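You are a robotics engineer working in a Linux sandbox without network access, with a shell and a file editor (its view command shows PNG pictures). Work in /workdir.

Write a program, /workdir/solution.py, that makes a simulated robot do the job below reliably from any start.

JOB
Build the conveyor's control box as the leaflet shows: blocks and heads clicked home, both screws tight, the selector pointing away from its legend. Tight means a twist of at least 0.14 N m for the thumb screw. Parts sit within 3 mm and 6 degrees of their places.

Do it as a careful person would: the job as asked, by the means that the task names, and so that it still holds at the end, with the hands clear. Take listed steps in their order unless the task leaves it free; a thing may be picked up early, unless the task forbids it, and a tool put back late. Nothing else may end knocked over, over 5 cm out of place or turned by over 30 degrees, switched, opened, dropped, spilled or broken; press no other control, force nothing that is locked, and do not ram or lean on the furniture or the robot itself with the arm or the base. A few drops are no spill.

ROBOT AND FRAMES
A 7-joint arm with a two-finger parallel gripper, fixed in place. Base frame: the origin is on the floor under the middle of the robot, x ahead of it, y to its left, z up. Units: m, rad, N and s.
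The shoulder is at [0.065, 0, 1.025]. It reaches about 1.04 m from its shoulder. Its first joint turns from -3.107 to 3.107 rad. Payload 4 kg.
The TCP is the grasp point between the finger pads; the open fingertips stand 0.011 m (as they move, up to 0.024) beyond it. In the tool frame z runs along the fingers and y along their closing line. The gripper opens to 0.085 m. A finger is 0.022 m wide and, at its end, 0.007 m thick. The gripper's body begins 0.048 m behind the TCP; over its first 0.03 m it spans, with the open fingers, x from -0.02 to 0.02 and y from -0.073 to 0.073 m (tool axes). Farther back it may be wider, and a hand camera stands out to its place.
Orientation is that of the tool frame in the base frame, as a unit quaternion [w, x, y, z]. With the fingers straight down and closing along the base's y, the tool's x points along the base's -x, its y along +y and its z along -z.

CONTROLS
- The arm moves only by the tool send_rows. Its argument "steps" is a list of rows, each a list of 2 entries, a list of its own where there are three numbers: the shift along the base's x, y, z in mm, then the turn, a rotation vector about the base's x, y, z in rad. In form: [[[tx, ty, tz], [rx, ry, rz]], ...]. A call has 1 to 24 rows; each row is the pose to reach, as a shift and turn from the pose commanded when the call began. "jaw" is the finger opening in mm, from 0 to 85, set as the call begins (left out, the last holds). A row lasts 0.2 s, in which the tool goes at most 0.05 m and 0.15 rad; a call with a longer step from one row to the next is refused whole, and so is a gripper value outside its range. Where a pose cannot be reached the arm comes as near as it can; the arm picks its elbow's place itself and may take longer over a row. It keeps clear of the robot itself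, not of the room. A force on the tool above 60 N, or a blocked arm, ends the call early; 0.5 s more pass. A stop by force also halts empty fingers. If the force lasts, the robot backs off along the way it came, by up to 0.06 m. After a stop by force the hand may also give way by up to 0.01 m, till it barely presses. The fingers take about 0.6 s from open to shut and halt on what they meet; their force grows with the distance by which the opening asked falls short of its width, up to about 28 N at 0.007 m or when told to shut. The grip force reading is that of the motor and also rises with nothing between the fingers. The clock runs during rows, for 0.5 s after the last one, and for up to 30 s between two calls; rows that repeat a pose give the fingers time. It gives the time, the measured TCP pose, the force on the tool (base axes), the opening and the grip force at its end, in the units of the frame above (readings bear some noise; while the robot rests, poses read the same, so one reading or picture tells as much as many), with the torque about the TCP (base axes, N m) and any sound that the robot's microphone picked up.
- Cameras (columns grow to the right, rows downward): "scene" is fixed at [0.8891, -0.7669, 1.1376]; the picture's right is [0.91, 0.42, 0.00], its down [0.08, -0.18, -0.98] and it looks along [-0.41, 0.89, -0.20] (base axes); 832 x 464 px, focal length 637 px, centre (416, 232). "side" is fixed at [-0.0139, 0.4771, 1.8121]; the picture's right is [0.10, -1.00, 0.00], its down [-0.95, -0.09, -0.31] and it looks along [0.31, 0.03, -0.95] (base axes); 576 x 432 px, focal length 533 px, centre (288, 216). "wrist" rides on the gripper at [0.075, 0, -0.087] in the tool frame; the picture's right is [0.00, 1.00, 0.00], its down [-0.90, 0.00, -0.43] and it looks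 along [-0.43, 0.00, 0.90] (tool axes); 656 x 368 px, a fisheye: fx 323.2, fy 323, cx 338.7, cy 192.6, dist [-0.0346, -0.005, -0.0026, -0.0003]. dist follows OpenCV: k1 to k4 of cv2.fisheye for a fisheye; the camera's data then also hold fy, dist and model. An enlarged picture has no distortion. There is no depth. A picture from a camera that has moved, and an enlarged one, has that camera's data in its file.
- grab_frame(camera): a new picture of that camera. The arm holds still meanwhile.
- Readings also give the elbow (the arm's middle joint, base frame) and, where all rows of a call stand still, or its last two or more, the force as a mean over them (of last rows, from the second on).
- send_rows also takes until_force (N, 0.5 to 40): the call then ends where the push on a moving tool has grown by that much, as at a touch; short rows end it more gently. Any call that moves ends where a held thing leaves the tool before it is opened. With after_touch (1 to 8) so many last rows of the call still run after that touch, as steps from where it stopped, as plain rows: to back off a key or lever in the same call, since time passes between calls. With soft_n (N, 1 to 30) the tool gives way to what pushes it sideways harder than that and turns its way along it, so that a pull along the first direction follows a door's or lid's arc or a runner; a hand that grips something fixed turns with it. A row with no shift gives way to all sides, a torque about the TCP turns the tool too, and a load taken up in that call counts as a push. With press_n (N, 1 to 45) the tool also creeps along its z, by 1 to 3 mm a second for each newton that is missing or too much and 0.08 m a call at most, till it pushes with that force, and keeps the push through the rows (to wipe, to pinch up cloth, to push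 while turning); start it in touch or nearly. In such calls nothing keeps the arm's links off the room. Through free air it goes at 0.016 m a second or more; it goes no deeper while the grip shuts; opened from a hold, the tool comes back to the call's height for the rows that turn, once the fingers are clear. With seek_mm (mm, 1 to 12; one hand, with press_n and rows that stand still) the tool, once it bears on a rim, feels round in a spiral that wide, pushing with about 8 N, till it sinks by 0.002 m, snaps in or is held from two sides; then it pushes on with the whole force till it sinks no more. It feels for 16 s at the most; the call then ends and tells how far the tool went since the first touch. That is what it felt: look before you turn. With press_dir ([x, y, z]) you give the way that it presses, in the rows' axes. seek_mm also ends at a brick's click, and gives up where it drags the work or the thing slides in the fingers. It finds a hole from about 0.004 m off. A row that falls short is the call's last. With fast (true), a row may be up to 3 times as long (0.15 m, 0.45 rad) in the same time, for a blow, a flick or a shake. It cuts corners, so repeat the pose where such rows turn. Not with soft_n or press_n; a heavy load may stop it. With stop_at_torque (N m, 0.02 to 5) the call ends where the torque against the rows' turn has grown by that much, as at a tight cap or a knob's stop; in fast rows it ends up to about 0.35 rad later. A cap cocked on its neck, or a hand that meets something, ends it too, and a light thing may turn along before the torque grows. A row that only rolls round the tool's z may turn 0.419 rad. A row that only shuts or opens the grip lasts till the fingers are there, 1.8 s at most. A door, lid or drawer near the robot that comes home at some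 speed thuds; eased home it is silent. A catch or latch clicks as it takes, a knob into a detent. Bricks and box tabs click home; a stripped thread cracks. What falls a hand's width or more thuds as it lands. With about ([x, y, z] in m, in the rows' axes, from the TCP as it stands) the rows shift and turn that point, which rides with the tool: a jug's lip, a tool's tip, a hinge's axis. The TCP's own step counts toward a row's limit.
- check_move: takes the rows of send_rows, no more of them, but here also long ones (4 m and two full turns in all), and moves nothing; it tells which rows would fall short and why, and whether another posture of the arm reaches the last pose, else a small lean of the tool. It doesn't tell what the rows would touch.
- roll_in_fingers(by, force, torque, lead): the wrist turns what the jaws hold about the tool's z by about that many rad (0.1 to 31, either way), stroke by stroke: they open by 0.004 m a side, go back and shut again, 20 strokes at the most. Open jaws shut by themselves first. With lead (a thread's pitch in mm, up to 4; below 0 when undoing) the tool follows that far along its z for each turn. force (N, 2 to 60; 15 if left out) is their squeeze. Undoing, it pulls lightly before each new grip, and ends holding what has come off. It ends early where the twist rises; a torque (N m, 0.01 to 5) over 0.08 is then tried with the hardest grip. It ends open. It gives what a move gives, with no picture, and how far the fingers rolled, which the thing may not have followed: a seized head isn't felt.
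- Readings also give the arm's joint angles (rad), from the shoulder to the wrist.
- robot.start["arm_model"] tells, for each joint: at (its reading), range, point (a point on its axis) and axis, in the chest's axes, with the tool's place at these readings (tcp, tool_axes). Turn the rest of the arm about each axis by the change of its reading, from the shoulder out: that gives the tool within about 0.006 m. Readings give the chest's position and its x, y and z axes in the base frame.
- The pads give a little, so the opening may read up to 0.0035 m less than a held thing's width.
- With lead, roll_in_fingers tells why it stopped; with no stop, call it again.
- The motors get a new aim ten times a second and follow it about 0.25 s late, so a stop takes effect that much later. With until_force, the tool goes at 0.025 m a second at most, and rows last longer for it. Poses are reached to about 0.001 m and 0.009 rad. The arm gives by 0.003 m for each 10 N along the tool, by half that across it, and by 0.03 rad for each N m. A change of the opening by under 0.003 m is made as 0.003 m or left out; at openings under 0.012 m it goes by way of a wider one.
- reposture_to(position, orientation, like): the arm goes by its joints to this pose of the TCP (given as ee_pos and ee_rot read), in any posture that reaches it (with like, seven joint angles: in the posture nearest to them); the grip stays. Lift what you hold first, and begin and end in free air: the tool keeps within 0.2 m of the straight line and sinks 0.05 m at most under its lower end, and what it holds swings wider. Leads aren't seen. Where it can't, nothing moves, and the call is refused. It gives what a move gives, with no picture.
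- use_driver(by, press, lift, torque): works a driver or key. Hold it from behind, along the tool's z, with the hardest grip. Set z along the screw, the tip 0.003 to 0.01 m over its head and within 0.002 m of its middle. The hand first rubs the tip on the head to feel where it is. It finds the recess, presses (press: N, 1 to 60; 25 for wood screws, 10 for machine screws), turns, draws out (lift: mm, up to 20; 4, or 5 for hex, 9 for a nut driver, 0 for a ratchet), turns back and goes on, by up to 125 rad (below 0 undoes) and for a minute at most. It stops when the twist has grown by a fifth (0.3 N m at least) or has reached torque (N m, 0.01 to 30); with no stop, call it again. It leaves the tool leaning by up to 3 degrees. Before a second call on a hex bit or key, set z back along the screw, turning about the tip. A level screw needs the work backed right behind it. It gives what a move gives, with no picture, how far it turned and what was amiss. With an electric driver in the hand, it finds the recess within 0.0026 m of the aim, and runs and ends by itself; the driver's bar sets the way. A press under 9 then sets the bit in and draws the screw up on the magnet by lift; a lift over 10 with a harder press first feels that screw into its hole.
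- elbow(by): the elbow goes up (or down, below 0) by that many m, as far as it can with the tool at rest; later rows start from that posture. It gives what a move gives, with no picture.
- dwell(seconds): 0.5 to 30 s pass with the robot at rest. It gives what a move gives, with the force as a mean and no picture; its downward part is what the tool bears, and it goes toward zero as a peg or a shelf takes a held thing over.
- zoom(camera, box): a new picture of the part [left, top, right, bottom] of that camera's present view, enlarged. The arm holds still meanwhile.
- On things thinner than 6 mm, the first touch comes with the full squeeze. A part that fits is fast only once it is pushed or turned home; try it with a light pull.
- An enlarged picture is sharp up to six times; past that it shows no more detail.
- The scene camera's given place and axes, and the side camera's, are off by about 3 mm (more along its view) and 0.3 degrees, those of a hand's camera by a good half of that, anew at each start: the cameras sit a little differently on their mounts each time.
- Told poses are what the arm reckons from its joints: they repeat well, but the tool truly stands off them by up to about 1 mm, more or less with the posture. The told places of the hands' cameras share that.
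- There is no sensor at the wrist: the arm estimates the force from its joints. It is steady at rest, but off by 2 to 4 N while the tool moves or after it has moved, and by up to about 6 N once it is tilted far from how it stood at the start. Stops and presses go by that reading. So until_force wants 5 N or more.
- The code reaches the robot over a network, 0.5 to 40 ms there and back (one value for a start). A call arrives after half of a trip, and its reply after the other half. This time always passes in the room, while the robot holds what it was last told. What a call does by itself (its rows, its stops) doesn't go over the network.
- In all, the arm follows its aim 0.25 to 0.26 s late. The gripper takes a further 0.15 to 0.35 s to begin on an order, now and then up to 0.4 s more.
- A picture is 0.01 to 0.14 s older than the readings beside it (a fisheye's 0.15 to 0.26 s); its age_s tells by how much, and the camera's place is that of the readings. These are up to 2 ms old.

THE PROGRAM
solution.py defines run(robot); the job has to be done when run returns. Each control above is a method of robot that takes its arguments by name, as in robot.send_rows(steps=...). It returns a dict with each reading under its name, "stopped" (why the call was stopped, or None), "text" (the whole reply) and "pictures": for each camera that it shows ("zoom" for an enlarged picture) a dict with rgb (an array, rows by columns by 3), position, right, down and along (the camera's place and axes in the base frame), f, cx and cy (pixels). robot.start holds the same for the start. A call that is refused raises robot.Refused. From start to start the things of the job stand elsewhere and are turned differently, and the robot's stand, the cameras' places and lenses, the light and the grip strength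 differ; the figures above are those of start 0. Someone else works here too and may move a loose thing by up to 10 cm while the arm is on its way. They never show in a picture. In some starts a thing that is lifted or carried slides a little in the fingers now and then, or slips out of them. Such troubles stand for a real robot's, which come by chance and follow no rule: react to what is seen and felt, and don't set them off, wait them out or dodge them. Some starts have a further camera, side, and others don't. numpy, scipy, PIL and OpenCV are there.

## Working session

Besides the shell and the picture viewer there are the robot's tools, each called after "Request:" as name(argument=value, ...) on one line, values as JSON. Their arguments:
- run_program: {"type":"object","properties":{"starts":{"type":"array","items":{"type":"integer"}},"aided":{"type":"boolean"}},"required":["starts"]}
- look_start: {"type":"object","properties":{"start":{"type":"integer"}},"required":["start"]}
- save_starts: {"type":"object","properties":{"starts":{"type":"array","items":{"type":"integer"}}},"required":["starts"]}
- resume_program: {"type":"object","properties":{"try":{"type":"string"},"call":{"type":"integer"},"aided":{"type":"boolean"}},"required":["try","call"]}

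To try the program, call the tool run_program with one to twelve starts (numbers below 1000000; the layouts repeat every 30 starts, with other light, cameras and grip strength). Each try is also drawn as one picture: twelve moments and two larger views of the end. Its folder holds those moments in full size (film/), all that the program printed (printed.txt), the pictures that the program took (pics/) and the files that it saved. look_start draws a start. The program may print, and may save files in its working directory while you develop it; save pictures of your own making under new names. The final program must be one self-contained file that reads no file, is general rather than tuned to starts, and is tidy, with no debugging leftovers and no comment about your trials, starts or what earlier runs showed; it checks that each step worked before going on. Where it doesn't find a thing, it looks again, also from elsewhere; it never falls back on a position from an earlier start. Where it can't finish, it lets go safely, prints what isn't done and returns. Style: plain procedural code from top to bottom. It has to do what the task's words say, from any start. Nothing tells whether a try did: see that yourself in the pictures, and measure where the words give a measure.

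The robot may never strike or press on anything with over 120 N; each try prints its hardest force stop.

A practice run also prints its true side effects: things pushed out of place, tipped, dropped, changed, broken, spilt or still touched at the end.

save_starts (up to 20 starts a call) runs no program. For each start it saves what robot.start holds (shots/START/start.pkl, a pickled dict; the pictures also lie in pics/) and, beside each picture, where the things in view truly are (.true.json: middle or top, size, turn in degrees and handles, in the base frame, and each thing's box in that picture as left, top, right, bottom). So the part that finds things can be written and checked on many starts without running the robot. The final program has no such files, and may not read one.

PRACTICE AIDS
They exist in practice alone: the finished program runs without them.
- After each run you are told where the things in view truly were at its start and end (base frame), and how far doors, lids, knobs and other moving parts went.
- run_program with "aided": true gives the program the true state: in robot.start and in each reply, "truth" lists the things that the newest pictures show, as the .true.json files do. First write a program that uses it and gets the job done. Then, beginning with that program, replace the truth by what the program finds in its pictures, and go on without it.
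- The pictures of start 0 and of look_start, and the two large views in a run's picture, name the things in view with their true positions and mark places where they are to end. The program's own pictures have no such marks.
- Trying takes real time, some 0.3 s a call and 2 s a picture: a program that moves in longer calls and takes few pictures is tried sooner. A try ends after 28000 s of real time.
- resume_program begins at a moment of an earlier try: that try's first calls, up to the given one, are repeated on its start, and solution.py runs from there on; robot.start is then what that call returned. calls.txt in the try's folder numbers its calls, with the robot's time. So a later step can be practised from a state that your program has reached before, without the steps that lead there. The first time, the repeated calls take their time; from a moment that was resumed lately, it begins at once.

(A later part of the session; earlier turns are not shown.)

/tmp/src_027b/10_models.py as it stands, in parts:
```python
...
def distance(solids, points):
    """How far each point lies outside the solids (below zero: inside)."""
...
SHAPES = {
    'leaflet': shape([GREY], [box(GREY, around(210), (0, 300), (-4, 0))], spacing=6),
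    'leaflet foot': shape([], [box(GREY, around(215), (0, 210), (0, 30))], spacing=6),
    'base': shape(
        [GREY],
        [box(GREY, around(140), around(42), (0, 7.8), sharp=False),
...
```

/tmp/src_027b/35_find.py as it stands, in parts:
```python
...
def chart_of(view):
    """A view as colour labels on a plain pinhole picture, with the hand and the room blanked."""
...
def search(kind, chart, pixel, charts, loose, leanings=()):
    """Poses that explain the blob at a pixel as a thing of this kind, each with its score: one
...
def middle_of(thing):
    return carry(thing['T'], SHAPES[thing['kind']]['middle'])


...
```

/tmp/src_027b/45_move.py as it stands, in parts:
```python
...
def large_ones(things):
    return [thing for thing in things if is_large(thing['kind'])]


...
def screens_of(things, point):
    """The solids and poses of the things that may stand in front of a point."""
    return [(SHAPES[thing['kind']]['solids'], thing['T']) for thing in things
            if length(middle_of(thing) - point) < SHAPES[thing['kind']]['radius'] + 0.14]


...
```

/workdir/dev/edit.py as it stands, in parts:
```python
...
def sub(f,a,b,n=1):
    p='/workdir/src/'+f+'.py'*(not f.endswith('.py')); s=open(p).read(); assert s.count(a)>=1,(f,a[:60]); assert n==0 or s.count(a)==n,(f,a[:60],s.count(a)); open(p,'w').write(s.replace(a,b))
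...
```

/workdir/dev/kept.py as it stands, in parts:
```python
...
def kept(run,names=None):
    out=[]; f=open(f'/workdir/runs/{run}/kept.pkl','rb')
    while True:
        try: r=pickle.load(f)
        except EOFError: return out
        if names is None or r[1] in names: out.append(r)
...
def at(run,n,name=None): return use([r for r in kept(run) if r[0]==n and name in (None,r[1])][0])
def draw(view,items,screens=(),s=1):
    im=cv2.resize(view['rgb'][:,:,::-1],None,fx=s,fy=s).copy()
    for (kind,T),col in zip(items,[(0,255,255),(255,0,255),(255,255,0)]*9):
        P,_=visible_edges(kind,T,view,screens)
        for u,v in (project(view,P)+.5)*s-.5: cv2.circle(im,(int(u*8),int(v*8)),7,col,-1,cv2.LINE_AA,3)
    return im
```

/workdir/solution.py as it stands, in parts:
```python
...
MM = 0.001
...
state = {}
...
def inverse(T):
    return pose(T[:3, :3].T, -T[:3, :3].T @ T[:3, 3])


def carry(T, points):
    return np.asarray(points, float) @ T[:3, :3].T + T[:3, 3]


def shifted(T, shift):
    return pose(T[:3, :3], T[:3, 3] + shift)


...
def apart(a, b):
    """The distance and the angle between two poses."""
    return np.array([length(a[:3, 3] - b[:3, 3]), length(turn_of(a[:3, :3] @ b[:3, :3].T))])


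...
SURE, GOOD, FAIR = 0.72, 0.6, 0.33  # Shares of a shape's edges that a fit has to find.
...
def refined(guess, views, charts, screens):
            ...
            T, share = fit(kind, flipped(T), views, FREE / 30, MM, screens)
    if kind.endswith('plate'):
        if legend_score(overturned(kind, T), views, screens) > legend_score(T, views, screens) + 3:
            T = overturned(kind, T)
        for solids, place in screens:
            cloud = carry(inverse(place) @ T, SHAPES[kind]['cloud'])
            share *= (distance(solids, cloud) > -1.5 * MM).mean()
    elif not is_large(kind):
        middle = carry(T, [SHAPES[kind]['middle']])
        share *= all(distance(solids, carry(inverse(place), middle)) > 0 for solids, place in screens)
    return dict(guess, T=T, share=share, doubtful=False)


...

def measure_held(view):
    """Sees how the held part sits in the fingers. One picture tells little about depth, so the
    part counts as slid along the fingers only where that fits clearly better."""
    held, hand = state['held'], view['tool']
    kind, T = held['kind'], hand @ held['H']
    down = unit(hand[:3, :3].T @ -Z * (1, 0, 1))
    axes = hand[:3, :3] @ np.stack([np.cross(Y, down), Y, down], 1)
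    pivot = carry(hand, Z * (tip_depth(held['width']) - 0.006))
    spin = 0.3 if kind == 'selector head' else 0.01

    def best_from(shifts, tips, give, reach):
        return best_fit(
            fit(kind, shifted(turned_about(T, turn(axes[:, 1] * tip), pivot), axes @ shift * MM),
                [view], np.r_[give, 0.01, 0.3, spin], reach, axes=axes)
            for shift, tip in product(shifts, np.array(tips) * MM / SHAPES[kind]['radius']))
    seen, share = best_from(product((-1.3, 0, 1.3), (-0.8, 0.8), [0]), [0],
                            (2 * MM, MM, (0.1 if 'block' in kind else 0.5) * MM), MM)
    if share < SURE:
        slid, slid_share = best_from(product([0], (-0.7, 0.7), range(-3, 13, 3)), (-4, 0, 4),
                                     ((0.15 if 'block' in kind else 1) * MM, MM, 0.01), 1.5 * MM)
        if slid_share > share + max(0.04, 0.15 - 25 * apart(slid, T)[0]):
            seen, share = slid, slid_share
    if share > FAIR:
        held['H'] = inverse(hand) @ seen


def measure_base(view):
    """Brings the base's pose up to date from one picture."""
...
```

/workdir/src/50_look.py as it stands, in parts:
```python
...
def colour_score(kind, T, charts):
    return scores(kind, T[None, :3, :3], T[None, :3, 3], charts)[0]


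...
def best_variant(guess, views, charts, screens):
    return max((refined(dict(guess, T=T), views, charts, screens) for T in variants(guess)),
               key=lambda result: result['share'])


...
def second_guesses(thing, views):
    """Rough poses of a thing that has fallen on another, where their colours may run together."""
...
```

```bash
cd /workdir; cat src/60_plan.py; ls runs | tail -40; cat dev/kept.py; cat /tmp/t7.py
```

```text
# ---------------------------------------------------------------- choosing grasps and places

APPROACH = 0.045
LEANS = np.unique(np.outer((-1, 1), np.radians([0, 4, 9, 14, 20, 27, 34, 41, 47, 53, 59, 65])))
# How wide the fingers may open for a grasp: the cost, the spare width, the room that they need.
OPENINGS = (0, 0.014, 3 * MM), (1.2, 0.007, 0.3 * MM)
PAD = np.array(list(product(range(-10, 11, 2), [0], -0.4 - np.arange(30)))) * MM


def pad_area(kind, H, width):
    """How many square mm of the less covered finger pad lie on a held thing."""
    pads = [carry(inverse(H), PAD + (0, side * (width / 2 - MM), tip_depth(width)))
            for side in (-1, 1)]
    return min(2 * (distance(SHAPES[kind]['solids'], pad) < 0).sum() for pad in pads)


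def lean_cost(T):
    lean = length(lean_of(T))
    return 0.7 * lean + 2 * lean ** 2


def roll_cost(T):
    return 0.02 * abs(roll_of(T)) ** 3


def is_propped(kind, T):
    """Whether a plate lies so that the fingertips can pass its lower face."""
    top = carry(T, SHAPES[kind]['corners'])[:, 2].max()
    return kind.endswith('plate') and top > state['z'] + 7 * MM


def tool_frames(T, line):
    """Turns of the tool that close along a line of a thing, from upright to leaning far."""
    for y in np.outer((-1, 1), T[:3, :3] @ line):
        if abs(y[2]) < 0.65:
            down = -T[:3, 2] if T[2, 2] > 0.6 else unit(y * y[2] - Z)
            for lean in LEANS:
                z = turn(y * lean) @ down
                yield np.stack([np.cross(y, z), y, z], 1)


def grasp_options(kind, T):
    """The grasps on a thing that the arm can reach and that clear the table, cheapest first."""
    options, bottom, grips = [], bottom_of(kind, T), SHAPES[kind]['grips']
    floor = bottom if abs(bottom - state['z']) < 2 * MM else state['z']
    sinks = np.array([0, 2, 4.5] if is_propped(kind, T) else [0]) * MM
    for rank, (at, line, width) in enumerate(grips):
        dislike = 0.6 * rank * (len(grips) == 2) + 2 * state['vary'] * DICE.uniform()
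        tips = np.c_[CUBE[:4, 1:] * (0.011, width / 2 + 0.007), np.full(4, tip_depth(width))]
        for R, sink in product(tool_frames(T, line), sinks):
            G = pose(R, carry(T, at)) @ pose(p=Z * (5 * MM - tip_depth(width)))
            lowest = carry(inverse(T) @ G, tips)[:, 2].min()
            G = shifted(G, T[:3, 2] * (max(0, 0.5 * MM - lowest) - sink))
            G = shifted(G, Z * max(0, floor + 0.5 * MM - hand_bottom(G, width)))
            if not (reachable(G) and reachable(G @ pose(p=-Z * APPROACH))):
                continue
            for lift in np.array([0, 1, 3, 6]) * MM:
                H = inverse(shifted(G, Z * lift)) @ T
                area = pad_area(kind, H, width)
                if area > 5:
                    cost = dislike + lean_cost(G) + roll_cost(G) + 20 / area + 50 * lift
                    cost += 400 * carry(inverse(H), tips)[:, 2].mean() * (len(sinks) > 1)
                    options += [dict(cost=cost + extra, H=H, width=width, opening=width + spare,
                                     at=at, line=T[:3, :3].T @ R[:, 1], margin=margin)
                                for extra, spare, margin in OPENINGS]
    return sorted(options, key=lambda option: option['cost'])


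def can_take(option, T, cloud):
    if 'clear' not in option:
        G = T @ inverse(option['H'])
        option['clear'] = all(
            hand_room(G @ pose(p=-Z * back), option['opening'], cloud) > option['margin']
            for back in np.linspace(0, APPROACH, 4))
    return option['clear']


def can_put(option, goal, cloud, hover):
    """Whether the hand can lower a thing to a pose, let go and draw back."""
    G = shifted(goal @ inverse(option['H']), Z * 0.8 * MM)
    poses = [G, shifted(G, Z * hover / 2), shifted(G, Z * hover), G @ pose(p=-Z * APPROACH)]
    return (all(map(reachable, poses)) and hand_bottom(G, option['width']) > state['z']
            and all(hand_room(T, option['width'] + 0.008, cloud) > 0.7 * MM for T in poses))


def seat_for(kind, option, seat, cloud):
    """The cost and the pose in the base's frame with which a grasp seats a part, or None."""
    count, best, choices = SHAPES[kind]['turns'] or 12, None, []
    for k in range(count):
        local = pose(turn(Z * 2 * np.pi * k / count), seat)
        G = state['base']['T'] @ local @ inverse(option['H'])
        choices.append((lean_cost(G) + roll_cost(G), local, G))
    for cost, local, G in sorted(choices, key=lambda choice: choice[0]):
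        if best and cost > best[0] - 0.05:
            break
        cost += max(0, 1 - hand_room(G, option['width'] + 0.008, cloud) / 0.005)
        if (not best or cost < best[0]) and can_put(option, state['base']['T'] @ local, cloud,
                                                    entry_of(kind) + HOVER):
            best = cost, local
    return best


def free_spots(kind, T, cloud):
    """Places on the table within easy reach, those that are free and near a pose first."""
    table, half = state['table']
    inset = half - 0.03 - min(SHAPES[kind]['radius'], 0.04)
    spots = carry(table, [(x, y, 0) for x in ticks(inset[0], 0.04) for y in ticks(inset[1], 0.04)])
    free = cKDTree(cloud[:, :2]).query(spots[:, :2])[0]
    cost = (length((spots - T[:3, 3])[:, :2]) + 12 * np.maximum(0, 0.085 - free)
            + 8 * np.maximum(0, np.abs(span_of(spots) - 0.51) - 0.09))
    return spots[np.argsort(cost)[:30 if is_large(kind) else 10]]


def laid(kind, R, spot):
    return pose(R, lowered(kind, R[None], spot[None], np.zeros(1))[0])


def next_rests(kind, T, G):
    """Turns in which a thing may be set down: extra cost, the turn at release and at rest. A plate
    that lies upside down is stood on its edge so that it topples the right way up."""
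    tilt, R = swing(T[:3, 2], Z), T[:3, :3]
    if kind != 'screw':
        upright = turn(tilt) @ R
        yield 0, upright, upright
        if length(tilt) > 1:
            yield 0.8, turn(tilt - 0.17 * unit(tilt)) @ R, upright
    if length(tilt) > 2.6:
        angles = (1.85, np.pi) if kind.endswith('plate') else (np.pi / 2, np.pi / 2)
        for side in (-1, 1):
            yield 3, *(turn(G[:3, 1] * side * angle) @ R for angle in angles)
    yield 12, R, R


def close_to(cloud, T):
    return cloud[length(cloud - T[:3, 3]) < 0.45]


def direct_ways(kind, T, seat, cloud, options):
    """Grasps that take a part and put it on its seat, each with the part's pose there."""
    at_part = np.vstack([close_to(cloud, T), carry(T, SHAPES[kind]['cloud'])])
    at_base = close_to(cloud, state['base']['T'])
    for option in options:
        if (angle_between(option['H'][:3, 2], -Z) < (1.15 if kind == 'screw' else 0.27)
                and can_take(option, T, at_part)):
            found = seat_for(kind, option, seat, at_base)
            if found:
                yield dict(option, cost=option['cost'] + found[0], seat=found[1])


def ways_by_table(kind, T, cloud, options, drop):
    """Grasps that take a part and set it down, letting it drop by at most so much, each with its
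    pose at release and at rest. A lying part is laid with its top away from the robot."""
    at_part = np.vstack([close_to(cloud, T), carry(T, SHAPES[kind]['cloud'])])
    choices, spots = [], free_spots(kind, T, cloud)
    for option in options:
        for extra, R, rest in next_rests(kind, T, T @ inverse(option['H'])):
            G = laid(kind, R, spots[0]) @ inverse(option['H'])
            fall = max(0, state['z'] - hand_bottom(G, option['width']))
            if fall < drop:
                cost = option['cost'] + extra + lean_cost(G) + 200 * fall
                choices.append((cost, option, R, rest, fall))
    for _, option, R, rest, fall in sorted(choices, key=lambda choice: choice[0]):
        if not can_take(option, T, at_part):
            continue
        goals, offered = [], set()
        for (rank, spot), yaw in product(enumerate(spots), np.arange(-5, 7) * np.pi / 6):
            goal = shifted(laid(kind, turn(Z * yaw) @ R, spot), Z * fall)
            after, G = laid(kind, turn(Z * yaw) @ rest, spot), goal @ inverse(option['H'])
            if reachable(G, 0.7):
                cost = rank / len(spots) + roll_cost(G) + 0.05 * abs(yaw)
                cost += (G[:3, 2] @ outward(spot)) ** 2
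                cost += 4 * (after[:3, 2] @ outward(spot) - 0.2) ** 2
                goals.append((cost, yaw, goal, after))
        for _, yaw, goal, after in sorted(goals, key=lambda goal: goal[0]):
            if (yaw not in offered and thing_room(kind, goal, cloud) > 0.015
                    and can_put(option, goal, cloud, 0.02)):
                offered.add(yaw)
                yield dict(option, place=goal, after=after)


def plan(kind, T, seat, cloud, depth=2):
    """A grasp on a part, with either its pose on the seat or a place that leads on to that."""
    options, propped = grasp_options(kind, T), is_propped(kind, T)
    wanted = 0 if propped else 1 if depth < 2 else 8
    ways = list(islice(direct_ways(kind, T, seat, cloud, options), wanted))
    if ways or depth == 0:
        return min(ways, key=lambda way: way['cost'], default=None)
    drop = (6 if propped else 2) * MM
    ways = list(islice(ways_by_table(kind, T, cloud, options, drop), 3 * depth))
    for further, way in product(range(depth), ways):
        if plan(kind, way['after'], seat, cloud, further):
            return way
    return ways[0] if ways and depth == 2 else None


def awkward_grasp(thing):
    """For a part that no proper grasp takes: one that comes askew, so that the part turns as the
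    fingers shut, and if need be one that may brush other small parts aside."""
    kind, T, options = thing['kind'], thing['T'], []
    for tilt, yaw in product((0, -0.3, 0.3, -0.55, 0.55), (0, -0.3, 0.3, -0.6, 0.6)):
        for across in (X, Y)[:1 + bool(tilt)]:
            R, skew = turn(Z * yaw) @ turn(T[:3, :3] @ across * tilt), abs(yaw) + abs(tilt)
            aligned = turned_about(T, R, middle_of(thing))
            options += [dict(option, cost=option['cost'] + 3 * skew, slack=0.035 * skew,
                             H=option['H'] @ inverse(aligned) @ T,
                             opening=min(0.085, option['opening'] + 0.025 * skew))
                        for option in grasp_options(kind, aligned)]
    options.sort(key=lambda option: option['cost'])
    for things in (state['things'], [thing] + large_ones(state['things'])):
        cloud = close_to(cloud_of(things), T)
        for option in options:
            if can_take(dict(option), T, cloud):
                return option
    raise Mishap(f'the {kind} cannot be grasped')
021_start49
022_start12
022_start21
022_start22
022_start24
022_start27
022_start29
022_start36
022_start45
022_start46
022_start50
022_start53
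022_start58
023_start22
024_start58
025_start58
026_start60
026_start61
026_start62
026_start63
026_start64
026_start65
026_start67
026_start68
026_start69
026_start70
026_start71
026_start73
027_start74
027_start77
027_start78
027_start79
027_start85
027_start86
027_start90
027_start91
027_start92
027_start93
027_start94
027_start95
exec(open('/workdir/dev/rect.py').read())
import pickle,time
def note(*a): print(*a)
def keep(*a): pass
BARE=SHAPES['base']
def fat(x):
    if isinstance(x,dict): return {k:(cv2.imdecode(v,1) if k=='rgb' else fat(v)) for k,v in x.items()}
    if isinstance(x,list): return [fat(v) for v in x]
    return x
def kept(run,names=None):
    out=[]; f=open(f'/workdir/runs/{run}/kept.pkl','rb')
    while True:
        try: r=pickle.load(f)
        except EOFError: return out
        if names is None or r[1] in names: out.append(r)
_shapes={}
def use(r):
    state.update({k:v for k,v in r[3].items() if v is not None}); m=r[3].get('mounted') or []
    if len(m) not in _shapes:
        SHAPES['base']=BARE
        for kind,shift in m: add_to_base(kind,shift)
        _shapes[len(m)]=SHAPES['base']
    SHAPES['base']=_shapes[len(m)]
    return fat(r[2])
def at(run,n,name=None): return use([r for r in kept(run) if r[0]==n and name in (None,r[1])][0])
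def draw(view,items,screens=(),s=1):
    im=cv2.resize(view['rgb'][:,:,::-1],None,fx=s,fy=s).copy()
    for (kind,T),col in zip(items,[(0,255,255),(255,0,255),(255,255,0)]*9):
        P,_=visible_edges(kind,T,view,screens)
        for u,v in (project(view,P)+.5)*s-.5: cv2.circle(im,(int(u*8),int(v*8)),7,col,-1,cv2.LINE_AA,3)
    return im
exec(open('/workdir/dev/kept.py').read())
import sys,re
def note(*a): pass
def desc(T): return '%s yaw %.0f tilt %.0f' % ((T[:3, 3] * 1000).round(0), np.degrees(np.arctan2(T[1, 0], T[0, 0])), np.degrees(angle_between(Z, T[:3, 2])))
ims=[]
for a in sys.argv[1:]:
    run,n=a.split('/'); views,thing,others=at('027_start'+run,int(n),'inspect')
    state['things']=[thing]+others; state['vary']=0
    t=time.time(); r=identify(thing,views)
    print(a,thing['kind'],'->',r['kind'],desc(r['T']),round(float(r['share']),2),int(r['score']),'%.0f s'%(time.time()-t),flush=True)
    ims.append(np.vstack([cv2.resize(draw(v,[(r['kind'],r['T'])]),(320,320)) for v in views]))
cv2.imwrite('/tmp/a.png',np.hstack(ims))
```

View /tmp/a.png

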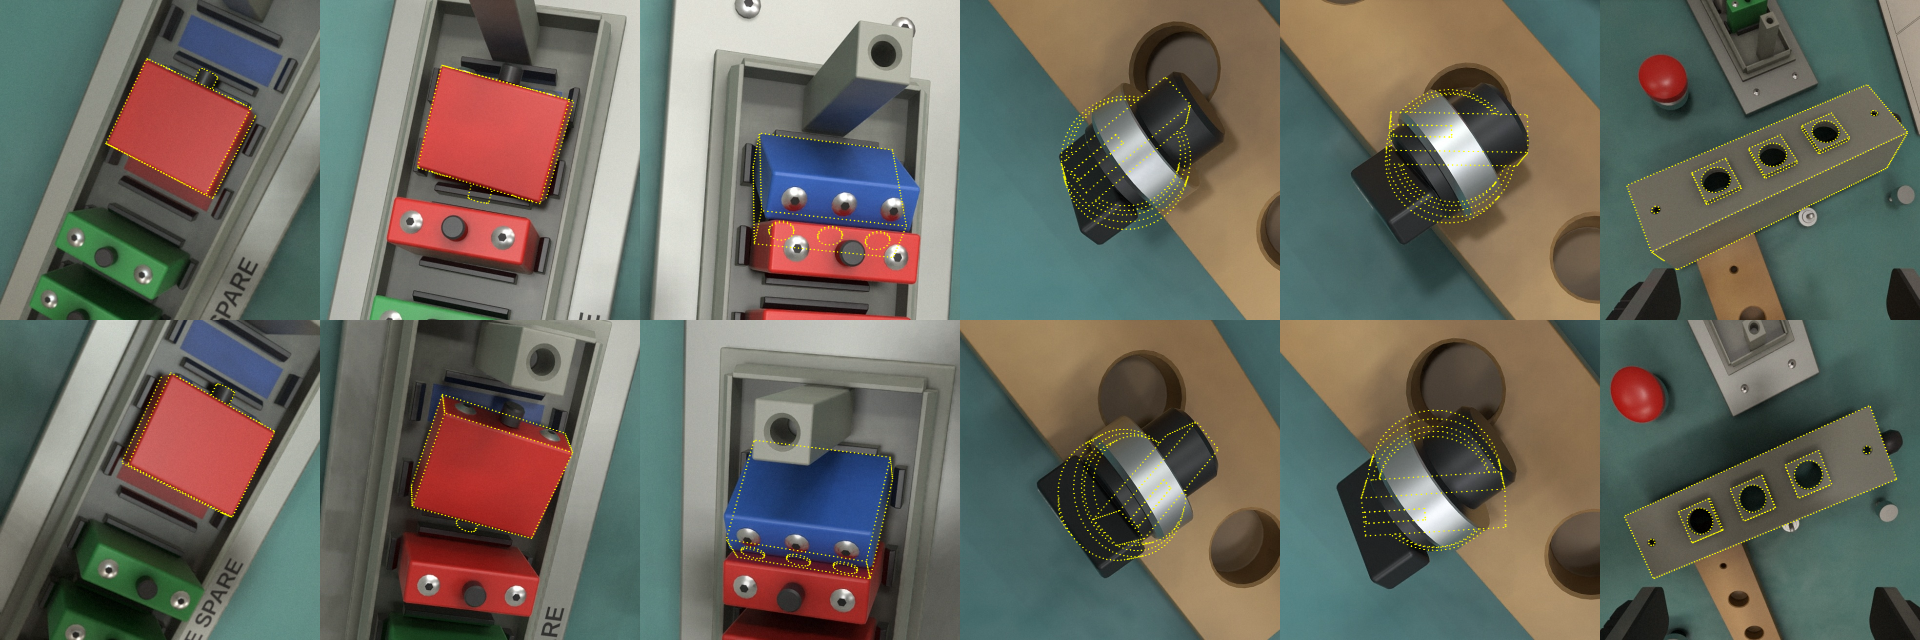

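```bash
cd /workdir; python3 - <<'E'
import glob,re,collections
import numpy as np
sh=collections.defaultdict(list); picks=[]
for d in sorted(glob.glob('runs/022_*')+glob.glob('runs/026_*')):
    kind=None; n=0
    for l in open(d+'/log.txt'):
        m=re.search(r'identify (\w+ ?\w*) \[',l)
        if 'checkpoint' in l or 'STEP' in l: pass
        if m: kind=m.group(1)
        if 'in hand' in l:
            v=l.split()[-2:]
            sh[kind].append(float(v[0]))
for k,v in sh.items(): print(k,len(v),np.round(np.sort(v)[:6],2),np.median(v))
E
head -60 runs/026_start60/log.txt
```

```text
green block 79 [0.7  0.71 0.72 0.72 0.72 0.72] 0.78
lamp block 36 [0.58 0.58 0.59 0.6  0.61 0.62] 0.695
red block 52 [0.59 0.71 0.74 0.74 0.74 0.75] 0.805
terminal block 26 [0.64 0.72 0.72 0.72 0.73 0.73] 0.77
cover 26 [0.55 0.62 0.63 0.63 0.63 0.64] 0.66
screw 51 [0.61 0.63 0.71 0.73 0.76 0.76] 0.84
green plate 32 [0.39 0.72 0.74 0.75 0.75 0.75] 0.78
white plate 29 [0.74 0.75 0.75 0.75 0.75 0.75] 0.79
yellow plate 30 [0.64 0.73 0.76 0.77 0.77 0.77] 0.8
button head 24 [0.7  0.71 0.73 0.76 0.76 0.77] 0.79
selector head 26 [0.67 0.68 0.68 0.69 0.69 0.71] 0.745
mushroom head 39 [0.77 0.78 0.78 0.79 0.79 0.79] 0.81
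24 survey [('leaflet', '[497.5 645.  747.2] yaw -47.3 tilt 60.0', 58628), ('cover', '[648.6 280.9 742.2] yaw -45.0 tilt 0.0', 14534), ('base', '[238.8 454.9 742.2] yaw 41.3 tilt 0.0', 21861), ('drilled rack', '[570.8 189.  743.3] yaw -45.0 tilt 0.0', 10247), ('slotted rack', '[225.1 701.7 742.1] yaw 134.2 tilt 0.0', 10423), ('mushroom head', '[573. 257. 740.] yaw 16.7 tilt 0.0', 1569), ('white plate', '[190.3 834.5 740. ] yaw 45.8 tilt 0.0', 1060), ('yellow plate', '[ 85.3 721.9 740. ] yaw 143.6 tilt 0.0', 1405), ('green plate', '[237.5 597.7 745.5] yaw 101.5 tilt 6.4', 1215), ('green block', '[420.1 547.4 740. ] yaw 61.9 tilt 0.0', 785), ('selector head', '[480.9  94.4 740. ] yaw -161.8 tilt 0.0', 855), ('terminal block', '[ -4.9 658.2 740. ] yaw 165.2 tilt 0.0', 837), ('red block', '[426.3 614.1 740. ] yaw 102.6 tilt 0.0', 842), ('green block', '[171.1 612.9 740. ] yaw 43.8 tilt 0.0', 726), ('lamp block', '[405.7 383.7 740. ] yaw 172.5 tilt 0.0', 591), ('green block', '[415.2 287.  740. ] yaw -6.1 tilt 0.0', 679), ('red block', '[ 92.2 521.2 740. ] yaw 107.1 tilt 0.0', 791), ('button head', '[617.6 430.3 740. ] yaw -87.1 tilt 0.0', 664), ('screw', '[443.4 455.8 740. ] yaw -169.4 tilt 0.0', 264), ('screw', '[507.4 404.5 740. ] yaw 114.1 tilt 0.0', 254), ('white plate', '[206.5 742.8 767.1] yaw 84.6 tilt 48.7', 123), ('white plate', '[ 407.2 1099.6  740. ] yaw -131.0 tilt 0.0', 123), ('white plate', '[904.8 602.8 740. ] yaw 44.7 tilt 0.0', 132)]
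26 elbow [ 1.92  0.58  1.44  1.9  -0.93  1.22 -1.11] [-0.0099, 0.2261, 1.3728]
29 elbow [ 1.49  1.08  1.14  0.67 -0.81  2.03 -1.7 ] [0.099, 0.3731, 1.2172]
34 elbow [ 2.4   0.8   1.1   2.18 -0.69  0.3  -0.42] [-0.1612, 0.2119, 1.314]
37 elbow [ 2.06  0.67  1.81  2.32 -1.29  1.27  2.29] [-0.0522, 0.241, 1.351]
40 elbow [ 1.65  0.95  1.42  1.29 -0.99  1.8   1.45] [0.0441, 0.345, 1.2651]
46 facing [29013, 25013]
46 calibrated [237.9 455.1 740.9] yaw 41.2 tilt 0.0 0.73 [-1.16 -0.75  1.33] [1.3  0.58 0.  ]
46 ==== step 0 green block real 638 s cpu 117 s clock 114.8
50 identify green block [418.9 547.1 740.7] yaw 63.8 tilt 0.0 0.8
50 seated? [255.8 -50.1 -12.7] yaw 22.6 tilt 0.0 rise -12.7 -12.7
50 plan 0.13 width 36/50 lean 0.0 roll 0.12 False
52 before grip [ 0.17  0.42 -0.  ] 0.84
58 gripped 36.0 37.5 [1.2, -1.3, 0.7] [-0.16  0.2  -0.32]
60 elbow [ 1.68  0.7   0.64  1.89 -0.6   0.75  0.02] [0.0359, 0.272, 1.345]
62 in hand [-1.1 -0.8 -0. ] [ 0.1 -0.4 -0.1] 0.77 0.77
62 base [ 0.12 -0.05] -0.03 0.78 2
64 touch [-0.25  0.22  0.15] [-0.5, -0.5, 2.3]
65 pressed {} [-0.55 -0.38 -0.65] [-2.0, -5.5, 24.0] 1
69 ==== step 1 lamp block real 696 s cpu 121 s clock 177.9
70 elbow [ 1.58  0.6   0.64  1.98 -0.01  0.45 -0.17] [0.0648, 0.2401, 1.3698]
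74 identify lamp block [404.1 384.  740.8] yaw 174.5 tilt 0.0 0.81
74 seated? [ 115.1 -162.9  -12.6] yaw 133.3 tilt 0.0 rise -12.6 -12.6
74 plan 0.14 width 36/50 lean 0.0 roll -0.94 False
76 before grip [-0.21  0.03  0.  ] 0.78
83 gripped 36.0 38.2 [0.2, -1.1, -0.1] [ 0.02 -0.4   0.6 ]
86 in hand [ 0.5 -0.9  0. ] [ 0. -0. -0.] 0.62 0.62
86 base [ 0.31 -0.06] -0.01 0.7 2
89 touch [-0.21  0.06  0.54] [0.4, -0.6, 1.5]
90 pressed {} [-0.41 -0.04 -0.56] [-1.0, -4.0, 25.1] 1
94 ==== step 2 green block real 759 s cpu 129 s clock 223.4
98 identify green block [170.7 613.9 740.3] yaw 43.8 tilt 0.0 0.87
98 seated? [ 64.5 163.8 -13.1] yaw 2.7 tilt 0.0 rise -13.1 -13.1
98 plan 0.13 width 36/50 lean 0.0 roll -0.63 False
100 before grip [-0.39  0.25 -0.  ] 0.85
107 gripped 36.0 38.1 [0.4, -1.5, -0.2] [-0.99  0.39 -0.34]
110 in hand [-0.6 -1.   0. ] [ 0.  -1.2 -0. ] 0.74 0.74
110 base [0.02 0.18] 0.03 0.76 2
112 touch [-0.21 -0.19  0.47] [0.7, -1.2, 1.9]
113 pressed {} [-0.21 -0.39 -0.73] [0.3, -7.5, 26.0] 1
117 ==== step 3 green block real 813 s cpu 134 s clock 263.6
121 identify green block [415.9 288.1 740.7] yaw -7.1 tilt 0.0 0.86
121 seated? [  12.5 -243.   -12.7] yaw -48.3 tilt 0.0 rise -12.7 -12.7
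121 plan 0.14 width 36/50 lean 0.0 roll -0.81 False
123 before grip [-0.29  0.25  0.  ] 0.84
130 gripped 36.0 37.5 [0.3, -1.7, 0.4] [-0.17  0.29 -0.05]
133 in hand [ 0.8 -1.2  0. ] [ 0.  -0.4  0. ] 0.71 0.71
133 base [0.05 0.12] 0.07 0.72 2
138 touch [ 0.27 -0.12  0.8 ] [-0.2, -1.4, 0.6]
139 pressed {} [-0.13  0.08 -0.5 ] [-2.9, -7.2, 25.9] 1
143 ==== step 4 red block real 879 s cpu 143 s clock 309.2
147 identify red block [423.4 613.1 740.7] yaw 106.7 tilt 0.0 0.81
147 seated? [206.2  -3.8 -12.7] yaw 65.4 tilt 0.0 rise -12.7 -12.7
147 plan 0.14 width 36/50 lean 0.0 roll 0.83 False
149 before grip [-0.37  0.4  -0.  ] 0.88
156 gripped 36.0 37.5 [-0.5, -1.1, -0.4] [0.48 0.17 0.24]
159 in hand [-1.  -1.1  0. ] [ 0.  -0.6 -0. ] 0.78 0.78
159 base [ 0.04 -0.03] 0.01 0.74 2
164 touch [-0.2   0.06  1.89] [0.5, -3.4, 0.2]
165 pressed {} [-0.4  -0.44 -1.01] [-0.7, -6.1, 25.6] 1
```

```bash
cd /workdir; grep -n -B6 -A8 "in hand.* 0.39 " runs/02[26]_*/log.txt | cut -c1-190; cat src/35_find.py
```

```text
runs/026_start63/log.txt-180-439 identify green plate [236.4 693.  752.6] yaw 48.4 tilt 35.8 0.82
runs/026_start63/log.txt-181-439 seated? [ -84.1 -195.7  -53.7] yaw 173.2 tilt 35.8 rise -66.7 -41.0
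runs/026_start63/log.txt-182-439 plan -0.05 width 47/61 lean 0.55 roll -0.64 [182.  589.3 744.5] yaw 47.7 tilt 0.0
runs/026_start63/log.txt-183-441 before grip [-0.04  0.01  0.  ] 0.85
runs/026_start63/log.txt-184-445 table touch [-11.44   0.78] [2.5, 0.8, -1.1] False 3
runs/026_start63/log.txt-185-446 gripped 47.3 34.9 [2.3, 0.5, 1.3] [ 0.09  0.22 -1.91]
runs/026_start63/log.txt:186:449 in hand [-1.7  0.4  0. ] [ 0.1  1.8 -0.1] 0.39 0.39
runs/026_start63/log.txt-187-453 touch [-0.42  0.69 -0.51] [0.3, -1.8, 5.8]
runs/026_start63/log.txt-188-461 identify green plate [179.  588.6 740.6] yaw 48.1 tilt 0.0 0.83
runs/026_start63/log.txt-189-461 seated? [  34.5 -183.2  -65.7] yaw 172.9 tilt 0.0 rise -65.7 -65.7
runs/026_start63/log.txt-190-461 plan 1.26 width 47/61 lean 0.0 roll 2.62 False
runs/026_start63/log.txt-191-463 elbow [ 0.99  1.07 -0.84  1.2   0.78  1.19  2.14] [0.2659, 0.3041, 1.23]
runs/026_start63/log.txt-192-465 before grip [ 0.21 -0.37  0.  ] 0.87
runs/026_start63/log.txt-193-469 table touch [-0.86 -0.85] [1.6, -0.5, 0.8] True 8
runs/026_start63/log.txt-194-470 gripped 46.8 32.4 [1.1, -1.2, 4.5] [-0.15  0.27 -1.1 ]


# ---------------------------------------------------------------- finding things by their colours

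# How much a pixel's label (column) speaks for a solid of some colour (row) in front of it.
EVIDENCE = np.array([
    # grey dark green  red  blue yellow wood metal  mat known blind
    [1.0, 0.4, -0.3, -0.6, -0.4, -0.6, -0.3, 0, -0.8, -0.1, 0],
    [0.6, 1.2, -0.3, -0.6, -0.3, -0.6, -0.3, 0, -0.6, -0.1, 0],
    [0.1, 0.1, 1.3, -0.6, -0.6, -0.3, -0.6, 0, -1.0, -0.1, 0],
    [0.1, 0.1, -0.6, 1.3, -0.6, -0.6, 0.0, 0, -1.0, -0.1, 0],
    [0.1, 0.1, -0.6, -0.6, 1.3, -0.6, -0.6, 0, -1.0, -0.1, 0],
    [0.0, 0.0, 0.0, -0.6, -0.6, 1.3, 0.0, 0, -1.0, -0.1, 0],
    [-0.2, 0.3, -0.3, 0.0, -0.6, 0.2, 1.0, 0, -1.0, -0.1, 0],
    [0.3, 0.3, 0.0, 0.0, 0.0, 0.0, 0.0, 0, 0.0, -0.1, 0]], np.float32)
DICE = np.random.default_rng(0)


def colour_labels(rgb):
    """Each pixel's colour class, judged against the mat's colour so that the light cancels."""
    mat = teal(rgb)
    if mat.mean() > 0.1 or 'mat colour' not in state:
        state['mat colour'] = np.median(rgb[mat], 0)
    level = np.log((cv2.GaussianBlur(np.float32(rgb), (0, 0), 0.7) + 8) / (state['mat colour'] + 8))
    red, blue = level[..., 0] - level[..., 1], level[..., 2] - level[..., 1]
    hue = np.degrees(np.arctan2(blue, red - 0.33))
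    vivid = np.hypot(red - 0.33, blue) > 0.17
    return np.select(
        [blue > 0.17, vivid & (np.abs(hue) < 17), vivid & (hue < 0) & (hue > -70),
         (blue < -0.2) & (hue > -105), (blue < -0.14) & (hue <= -105),
         level.mean(2) < -1.0, red > 0.17],
        [BLUE, RED, WOOD, YELLOW, GREEN, DARK, GREY], MAT).astype(np.uint8)


def silhouette(chart, solids, T, swell):
    mask = np.zeros(chart['labels'].shape, np.uint8)
    for solid in solids:
        corners = solid['corners'] + (solid['corners'] - solid['middle']) * swell / solid['half']
        pixels = np.clip(project(chart, carry(T, corners)), -9000, 9000)
        cv2.fillConvexPoly(mask, cv2.convexHull(np.int32(pixels * 4)), 1, shift=2)
    return mask > 0


def chart_of(view):
    """A view as colour labels on a plain pinhole picture, with the hand and the room blanked."""
    fisheye = view['dist'] is not None
    size, focal = ((800, 440), view['focal']) if fisheye else ((328, 328), view['focal'] / 2)
    chart = dict(camera=view['camera'], focal=focal, centre=np.array(size) / 2 - 0.5, dist=None)
    grid = np.stack(np.meshgrid(np.arange(size[0]), np.arange(size[1])), -1)
    local = np.dstack([(grid - chart['centre']) / focal, np.ones(size[::-1])])
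    if fisheye:
        pixels = project(view, carry(view['camera'], local))
        labels = sample(colour_labels(view['rgb']), pixels, cv2.INTER_NEAREST, BLIND)
    else:
        chart['centre'] = (view['centre'] - 0.5) / 2
        labels = colour_labels(cv2.resize(view['rgb'], size, interpolation=cv2.INTER_AREA))
    chart['labels'] = labels
    table, half = state['table']
    mat = box(MAT, around(half[0] / MM - 5), around(half[1] / MM - 5), (-1, 0))
    labels[~silhouette(chart, [mat], table, 0) & ~np.isin(labels, (GREEN, RED, YELLOW))] = BLIND
    labels[silhouette(chart, hand_solids(view['gap']), view['tool'], 2 * MM)] = BLIND
    labels[[0, -1]], labels[:, [0, -1]] = BLIND, BLIND
    return chart


def explain(charts, kind, T):
    """Marks the pixels that a thing accounts for as known."""
    solids = SHAPES[kind]['solids']
    if kind == 'leaflet':
        explain(charts, 'leaflet foot', T @ pose(SHAPES[kind]['rests'][0].T))
    for chart in charts:
        labels = chart['labels']
        for colour in {solid['colour'] for solid in solids}:
            own = [colour, DARK] + ([] if colour == WOOD else [GREY])
            mask = silhouette(chart, [s for s in solids if s['colour'] == colour], T,
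                              2 * MM + 0.025 * SHAPES[kind]['radius'])
            labels[mask & (np.isin(labels, own) | ('leaflet' in kind) & (labels < MAT))] = KNOWN


def scores(kind, turns, places, charts):
    """For many poses of a shape, the area in the charts that speaks for each, in square mm."""
    points, areas, colours = SHAPES[kind]['skin']
    middles = places + turns @ SHAPES[kind]['middle']
    normals = np.float32(unit(areas).T)
    upward, total = np.float32(turns[:, 2]) @ normals, 0
    for chart in charts:
        eye, axes, labels = chart['camera'][:3, 3], chart['camera'][:3, :3], chart['labels']
        sight = np.float32(unit(eye - middles))
        facing_eye = np.maximum(np.einsum('nij,ni->nj', np.float32(turns), sight) @ normals, 0)
        mirrors_room = (colours == METAL) & (2 * facing_eye * upward > sight[:, 2:])
        local = np.float32(axes.T @ turns) @ np.float32(points.T)
        local += np.float32((places - eye) @ axes)[..., None]
        depth = np.maximum(local[:, 2], np.float32(0.01))
        focal, centre = np.float32(chart['focal']), np.float32(chart['centre'] + 0.5)
        u, v = (np.int32(np.clip(local[:, i] / depth * focal[i] + centre[i], 0, size - 1))
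                for i, size in enumerate(labels.shape[::-1]))
        evidence = EVIDENCE.take(np.where(mirrors_room, np.uint8(GREY), colours) * (BLIND + 1)
                                 + labels.take(v * labels.shape[1] + u))
        nearness = (eye[2] - state['z']) / (eye[2] - middles[:, 2])
        total = total + (facing_eye * evidence) @ np.float32(length(areas)) * (nearness / MM) ** 2
    return total / len(charts)


def lowered(kind, turns, middles, lifts):
    """Origins of a shape at these turns, over these places, with its bottom at these heights."""
    model = SHAPES[kind]
    places = middles - turns @ model['middle']
    places[:, 2] = state['z'] + lifts - (turns[:, 2] @ model['corners'].T).min(1)
    return places


def evolve(kind, turns, middles, lifts, charts, loose):
    """Breeds the best pose from first guesses; only loose ones may tilt and leave the table."""
    radius = SHAPES[kind]['radius']
    for scale in np.r_[np.geomspace(1, 0.07, 14 if loose else 8), 0]:
        places = lowered(kind, turns, middles, lifts)
        values = scores(kind, turns, places, charts) * (1 - lifts / 1.5)
        best = np.argsort(-values)[:20]
        if scale == 0:
            return pose(turns[best[0]], places[best[0]]), values[best[0]]
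        pick = np.tile(best, 12 if loose else 6)
        noise = DICE.normal(size=(len(pick), 6)) * scale * DICE.uniform(0.3, 1, (len(pick), 1))
        noise[:20] = 0
        spin = noise[:, 3:] * (0.35 * loose, 0.35 * loose, 0.35)
        spin[-20:, 2] += DICE.integers(1, 4, 20) * np.pi / 2
        turns = Rotation.from_rotvec(spin).as_matrix() @ turns[pick]
        middles = middles[pick] + noise[:, :3] * 0.2 * radius
        lifts = np.maximum(lifts[pick] + noise[:, 2] * 0.2 * radius * loose, 0)


def search(kind, chart, pixel, charts, loose, leanings=()):
    """Poses that explain the blob at a pixel as a thing of this kind, each with its score: one
    for each way it can rest on the table and, if loose, as many that lean or lie on something."""
    model, results, count = SHAPES[kind], [], 400
    eye, sight = chart['camera'][:3, 3], ray(chart, pixel)
    for free in (False, True)[:1 + loose]:
        for rest in model['rests'] + [turn(leaning) for leaning in leanings if free]:
            tilts = DICE.normal(size=(count, 3)) * (0.25 * free, 0.25 * free, 0)
            spins = np.outer(DICE.uniform(0, 2 * np.pi, count), Z)
            turns = (Rotation.from_rotvec(tilts) * Rotation.from_rotvec(spins)).as_matrix() @ rest
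            lifts = DICE.uniform(size=count) ** 3 * 0.08 * free
            heights = lowered(kind, turns, np.zeros((count, 3)), lifts) + turns @ model['middle']
            middles = eye + np.outer((heights[:, 2] - eye[2]) / sight[2], sight)
            middles += DICE.normal(size=(count, 3)) * 0.3 * model['radius']
            T, value = evolve(kind, turns, middles, lifts, charts, free)
            value *= (0.92 if free else 1) * (1 if T[2, 2] > 0.7 else 0.88)
            results.append(dict(kind=kind, T=T, score=value))
    return results


def blobs(chart):
    """The unexplained patches of a chart: area in square mm, colour, middle pixel and mask."""
    labels = np.where(chart['labels'] == DARK, GREY, chart['labels'])
    for colour in (GREY, GREEN, RED, BLUE, YELLOW, WOOD):
        _, index, boxes, middles = cv2.connectedComponentsWithStats(despeckled(labels == colour))
        for i in np.flatnonzero(boxes[1:, 4] > 20) + 1:
            spot, eye = at_height(chart, middles[i], state['z']), chart['camera'][:3, 3]
            slant = ray(chart, middles[i]) @ chart['camera'][:3, 2]
            area = boxes[i, 4] * (length(spot - eye) / chart['focal'][0] / MM) ** 2 * slant ** 3
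            if area > 70:
                yield area, colour, middles[i], (index, i)


def charts_showing(charts, point, most):
    def worth(chart):
        u, v = np.int32(np.clip(project(chart, point + CUBE * 0.012), 0,
                                np.array(chart['labels'].shape[::-1]) - 1)).T
        return (chart['labels'][v, u] != BLIND).mean() / length(chart['camera'][:3, 3] - point)
    return sorted((chart for chart in charts if worth(chart) > 0), key=worth)[::-1][:most]


def is_large(kind):
    return SHAPES[kind]['radius'] > 0.06


def middle_of(thing):
    return carry(thing['T'], SHAPES[thing['kind']]['middle'])


def recognise(views, known, kinds):
    """Finds things of the given kinds among what the known things leave unexplained."""
    charts, found, rivals = [chart_of(view) for view in views], [], []
    for thing in known:
        explain(charts, thing['kind'], thing['T'])
    for _ in range(80):
        patches = [(blob, chart) for chart in charts for blob in blobs(chart)]
        if not patches:
            break
        (area, colour, pixel, (index, i)), chart = max(patches, key=lambda patch: patch[0][0])
        spot, large = at_height(chart, pixel, state['z'] + 0.015), area > 3500
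        taken = {thing['kind']: thing['T'] for thing in known + found if is_large(thing['kind'])}
        loose = not large and any(distance(SHAPES[kind]['solids'], carry(inverse(T), [spot])) < 0.04
                                  for kind, T in taken.items())
        near = charts_showing(charts, spot, 6 if large else 4) or [chart]
        results = [result for kind in kinds
                   if colour in SHAPES[kind]['colours'] and is_large(kind) == large
                   for result in search(kind, chart, pixel, near, loose)]
        results.sort(key=lambda result: result['score'])
        best = [result for result in results if result['kind'] not in taken][-1:]
        if best and best[0]['score'] > max(120, 0.15 * area):
            found += best
            rivals.append({result['kind']: result for result in results})
            explain(charts, best[0]['kind'], best[0]['T'])
        if (chart['labels'][index == i] < MAT).mean() > 0.7:
            chart['labels'][index == i] = KNOWN
    state['charts'] = charts  #dev
    # There is one of each large thing: two of them change names if both together fit better so.
    for i, j in combinations([i for i, thing in enumerate(found) if is_large(thing['kind'])], 2):
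        one, two = rivals[i].get(found[j]['kind']), rivals[j].get(found[i]['kind'])
        if one and two and one['score'] + two['score'] > found[i]['score'] + found[j]['score']:
            found[i], found[j] = one, two
    return found
```

```bash
cd /workdir; cat > /tmp/e7.py <<'E'
exec(open('/workdir/dev/edit.py').read())
sub('70_work', """    if share > FAIR:
        held['H'] = inverse(hand) @ seen
""", """    if share > FAIR:
        held['H'] = inverse(hand) @ seen
    return share
""")
sub('70_work', '''    """Sees how the held part sits in the fingers. One picture tells little about depth, so the
    part counts as slid along the fingers only where that fits clearly better."""''',
'''    """Sees how the held part sits in the fingers; returns how well that fits. One picture tells
    little about depth, so the part counts as slid along them only where that fits clearly better."""''')
sub('70_work', """        measure_held(view)
        if held['kind'] != 'cover':
            measure_base(view)
        goal = base['T'] @ seat @ inverse(held['H'])
        if (apart(shifted(goal, height), over) < (3 * MM, 0.04)).all():""",
"""        plain = measure_held(view) > 0.5 - 0.17 * state['vary']
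        if held['kind'] != 'cover':
            measure_base(view)
        goal = base['T'] @ seat @ inverse(held['H'])
        if plain and (apart(shifted(goal, height), over) < (3 * MM, 0.04)).all():""")
sub('50_look', """        middle = carry(T, [SHAPES[kind]['middle']])
        share *= all(distance(solids, carry(inverse(place), middle)) > 0 for solids, place in screens)
""", """        core = carry(T, [SHAPES[kind]['middle']])
        share *= all(distance(solids, carry(inverse(place), core)) > 0 for solids, place in screens)
""")
E
cat dev/edit.py; python3 /tmp/e7.py; python3 dev/build.py final; awk 'length>100' solution.py; sed -n '/selector/,+8p' src/10_models.py | head -60; cat dev/rect.py | head -20
```

```text
import re
def sub(f,a,b,n=1):
    p='/workdir/src/'+f+'.py'*(not f.endswith('.py')); s=open(p).read(); assert s.count(a)>=1,(f,a[:60]); assert n==0 or s.count(a)==n,(f,a[:60],s.count(a)); open(p,'w').write(s.replace(a,b))
def fn(f,name,new):
    p='/workdir/src/'+f+'.py'*(not f.endswith('.py')); s=open(p).read()
    m=re.search(r'^def %s\(.*?(?=^\S|\Z)'%name,s,re.S|re.M) if False else None
    i=s.index('\ndef %s('%name)+1; m=re.search(r'\n\n\n(?=\S)|\n*\Z',s[i:]); j=i+m.start()
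    open(p,'w').write(s[:i]+new.strip('\n')+s[j:])
    little about depth, so the part counts as slid along them only where that fits clearly better."""
BOSSES = [(-48, 'green plate', 'button head'), (0, 'white plate', 'selector head'),
          (48, 'yellow plate', 'mushroom head')]
BLOCK_COLOURS = {'green block': GREEN, 'lamp block': GREY, 'red block': RED,
                 'terminal block': BLUE}

SHAPES = {
    'leaflet': shape([GREY], [box(GREY, around(210), (0, 300), (-4, 0))], spacing=6),
    'leaflet foot': shape([], [box(GREY, around(215), (0, 210), (0, 30))], spacing=6),
    'base': shape(
    'selector head': head_shape([GREY], [rod(DARK, 13.5, (22.4, 27.5)),
                                         box(DARK, around(4.4), around(15.7), (28, 41.4)),
                                         box(GREY, around(1.3), (2, 15.2), (41.9, 42))],
                                [ring(15, 24)],
                                [(0, 115, 0), (0, -115, 0), (90, 0, 0), (-90, 0, 0)], turns=1),
    'mushroom head': head_shape([RED], [rod(RED, 9, (22.4, 32), sharp=False),
                                        rod(RED, 19.05, (32, 39.7)),
                                        rod(RED, 13, (39.7, 45), sharp=False)], [],
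                                [(0, 82, 0), (0, 180, 0)], hold=(35.5, 38.1)),
import json,sys
def loadsrc():
    import glob
    return ''.join(open(f).read() for f in sorted(glob.glob('/workdir/src/*.py')))
exec(loadsrc())
np.set_printoptions(precision=3,suppress=True,linewidth=200)
state['z']=0.74
def loadview(run,n,kind='zoom'):
    c=json.load(open(f'/workdir/runs/{run}/pics/{n:03d}_{kind}.json')); c['rgb']=cv2.imread(f'/workdir/runs/{run}/pics/{n:03d}_{kind}.png')[:,:,::-1].copy()
    return view_of(c)
def rect(view,o,ex,ey,xr,yr,s=4,grid=10,gamma=1.0):
    xs=np.arange(xr[0],xr[1],1/s); ys=np.arange(yr[1],yr[0],-1/s)
    P=np.array(o)+xs[None,:,None]*MM*np.array(ex)+ys[:,None,None]*MM*np.array(ey)
    im=sample(view['rgb'],project(view,P))[:,:,::-1]
    im=(255*(im/255.)**gamma).astype(np.uint8).copy()
    ov=im.copy()
    for x in range(int(np.ceil(xr[0]/grid))*grid,int(xr[1]),grid):
        u=int((x-xr[0])*s); cv2.line(ov,(u,0),(u,im.shape[0]),(0,255,255),1)
    for y in range(int(np.ceil(yr[0]/grid))*grid,int(yr[1]),grid):
        v=int((yr[1]-y)*s); cv2.line(ov,(0,v),(im.shape[1],v),(0,255,255),1)
```

```bash
cd /workdir; export OPENBLAS_NUM_THREADS=1; python3 - <<'E'
exec(open('/workdir/dev/edit.py').read())
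sub('70_work','''    """Sees how the held part sits in the fingers; returns how well that fits. One picture tells
    little about depth, so the part counts as slid along them only where that fits clearly better."""''',
'''    """Sees how the held part sits in the fingers; returns how well that fits. One picture tells
    little about depth, so the part counts as slid deeper only where that fits clearly better."""''')
E
cat > /tmp/t8.py <<'E'
exec(open('/workdir/dev/kept.py').read())
import sys,re
def note(*a): pass
def desc(T): return '%s axis %s' % ((T[:3, 3] * 1000).round(0), T[:3,2].round(2))
run,n=sys.argv[1].split('/'); views,thing,others=at('027_start'+run,int(n),'inspect')
state['things']=[thing]+others; state['vary']=0
print(desc(thing['T']),[(o['kind'],desc(o['T'])) for o in others])
charts=[chart_of(v) for v in views]; screens=screens_of(large_ones(others),middle_of(thing))
gs=second_guesses(thing,views)
ims=[]
for g in gs:
    r=best_variant(g,views,charts,screens)
    print(desc(g['T']),int(g['score']),'->',desc(r['T']),round(float(r['share']),2),int(colour_score(r['kind'],r['T'],charts)))
    ims.append(np.vstack([cv2.resize(draw(v,[(g['kind'],g['T'])]),(240,240)) for v in views]))
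pal=np.array([[128,128,128],[30,30,30],[0,200,0],[0,0,255],[255,0,0],[0,255,255],[60,120,180],[255,255,255],[150,150,0],[200,0,200],[0,0,0]],np.uint8)
ims.append(np.vstack([cv2.resize(pal[c['labels']],(240,240)) for c in charts]))
cv2.imwrite('/tmp/a.png',np.hstack(ims))
E
python3 /tmp/t8.py 95/940; sed -n '/^def head_shape/,/^$/p;/^def shape/,/^def /p' src/10_models.py
```

```text
[585. 132. 768.] axis [0.14 0.45 0.88] [('base', '[384. 494. 740.] axis [0. 0. 1.]'), ('leaflet', '[472. 659. 745.] axis [-0.65 -0.57  0.5 ]'), ('drilled rack', '[570. 191. 740.] axis [-0.  0.  1.]'), ('slotted rack', '[185. 694. 740.] axis [ 0. -0.  1.]'), ('mushroom head', '[634. 229. 740.] axis [0. 0. 1.]'), ('selector head', '[1111.  352.  764.] axis [ 0.57  0.71 -0.42]')]
[583. 134. 765.] axis [0.31 0.39 0.87] 1293 -> [585. 134. 763.] axis [0.25 0.35 0.9 ] 0.25 1214
[582. 135. 765.] axis [0.35 0.3  0.89] 1278 -> [583. 137. 764.] axis [0.33 0.25 0.91] 0.23 1313
[583. 137. 764.] axis [0.29 0.22 0.93] 1266 -> [583. 137. 764.] axis [0.3  0.21 0.93] 0.23 1323
[589. 143. 740.] axis [0. 0. 1.] 1077 -> [588. 143. 740.] axis [-0. -0.  1.] 0.22 1009
[584. 133. 763.] axis [0.28 0.39 0.88] 1282 -> [585. 134. 763.] axis [0.23 0.35 0.91] 0.27 1373
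[586. 135. 762.] axis [0.19 0.28 0.94] 1277 -> [584. 134. 759.] axis [0.25 0.3  0.92] 0.24 1123
[587. 132. 760.] axis [0.18 0.41 0.89] 1266 -> [586. 133. 762.] axis [0.2  0.4  0.89] 0.27 1359
[589. 143. 740.] axis [0. 0. 1.] 1077 -> [588. 143. 741.] axis [0. 0. 1.] 0.22 1011
def shape(colours, solids, marks=(), rests=(), turns=1, spacing=1.0, count=1, grips=()):
    """A thing's model: the colours it is found by, its solids, painted marks, the ways it lies
    other than upright (rotation vectors in degrees), how often it repeats in a turn about its z
    (0: it is round), the spacing of its edge points, how many of it there are, and its grips
    (the point between the fingertips, the closing line and the width)."""
    lines = [line for solid in solids for line in solid['lines']] + list(marks)
    samples = [along_line(line, spacing * MM) for line in lines]
    corners = np.vstack([solid['corners'] for solid in solids])
    middle = (corners.min(0) + corners.max(0)) / 2
    points = np.vstack([s[0] for s in samples])
    return dict(colours=colours, solids=solids, corners=corners, middle=middle, turns=turns,
                radius=length(corners - middle).max(), spacing=spacing * MM, count=count,
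                lines=lines, points=points, directions=np.vstack([s[1] for s in samples]),
                skin=skin(solids, 3 * spacing * MM),
                cloud=np.vstack([corners, points[::2], skin(solids, (2 * spacing + 1) * MM)[0]]),
                rests=[turn(np.radians(rest)) for rest in [(0, 0, 0)] + list(rests)],
                grips=[(np.array(at) * MM, line, width * MM) for at, line, width in grips])


def round_grips(z, width):
def head_shape(colours, top, marks, rests, turns=0, hold=(19.5, 32.9)):
    solids = [rod(DARK, 10.5, (0, 13)), rod(METAL, 16.4, (13, 22.4))] + top
    return shape(colours, solids, marks, rests, turns, spacing=1.1, grips=round_grips(*hold))
```

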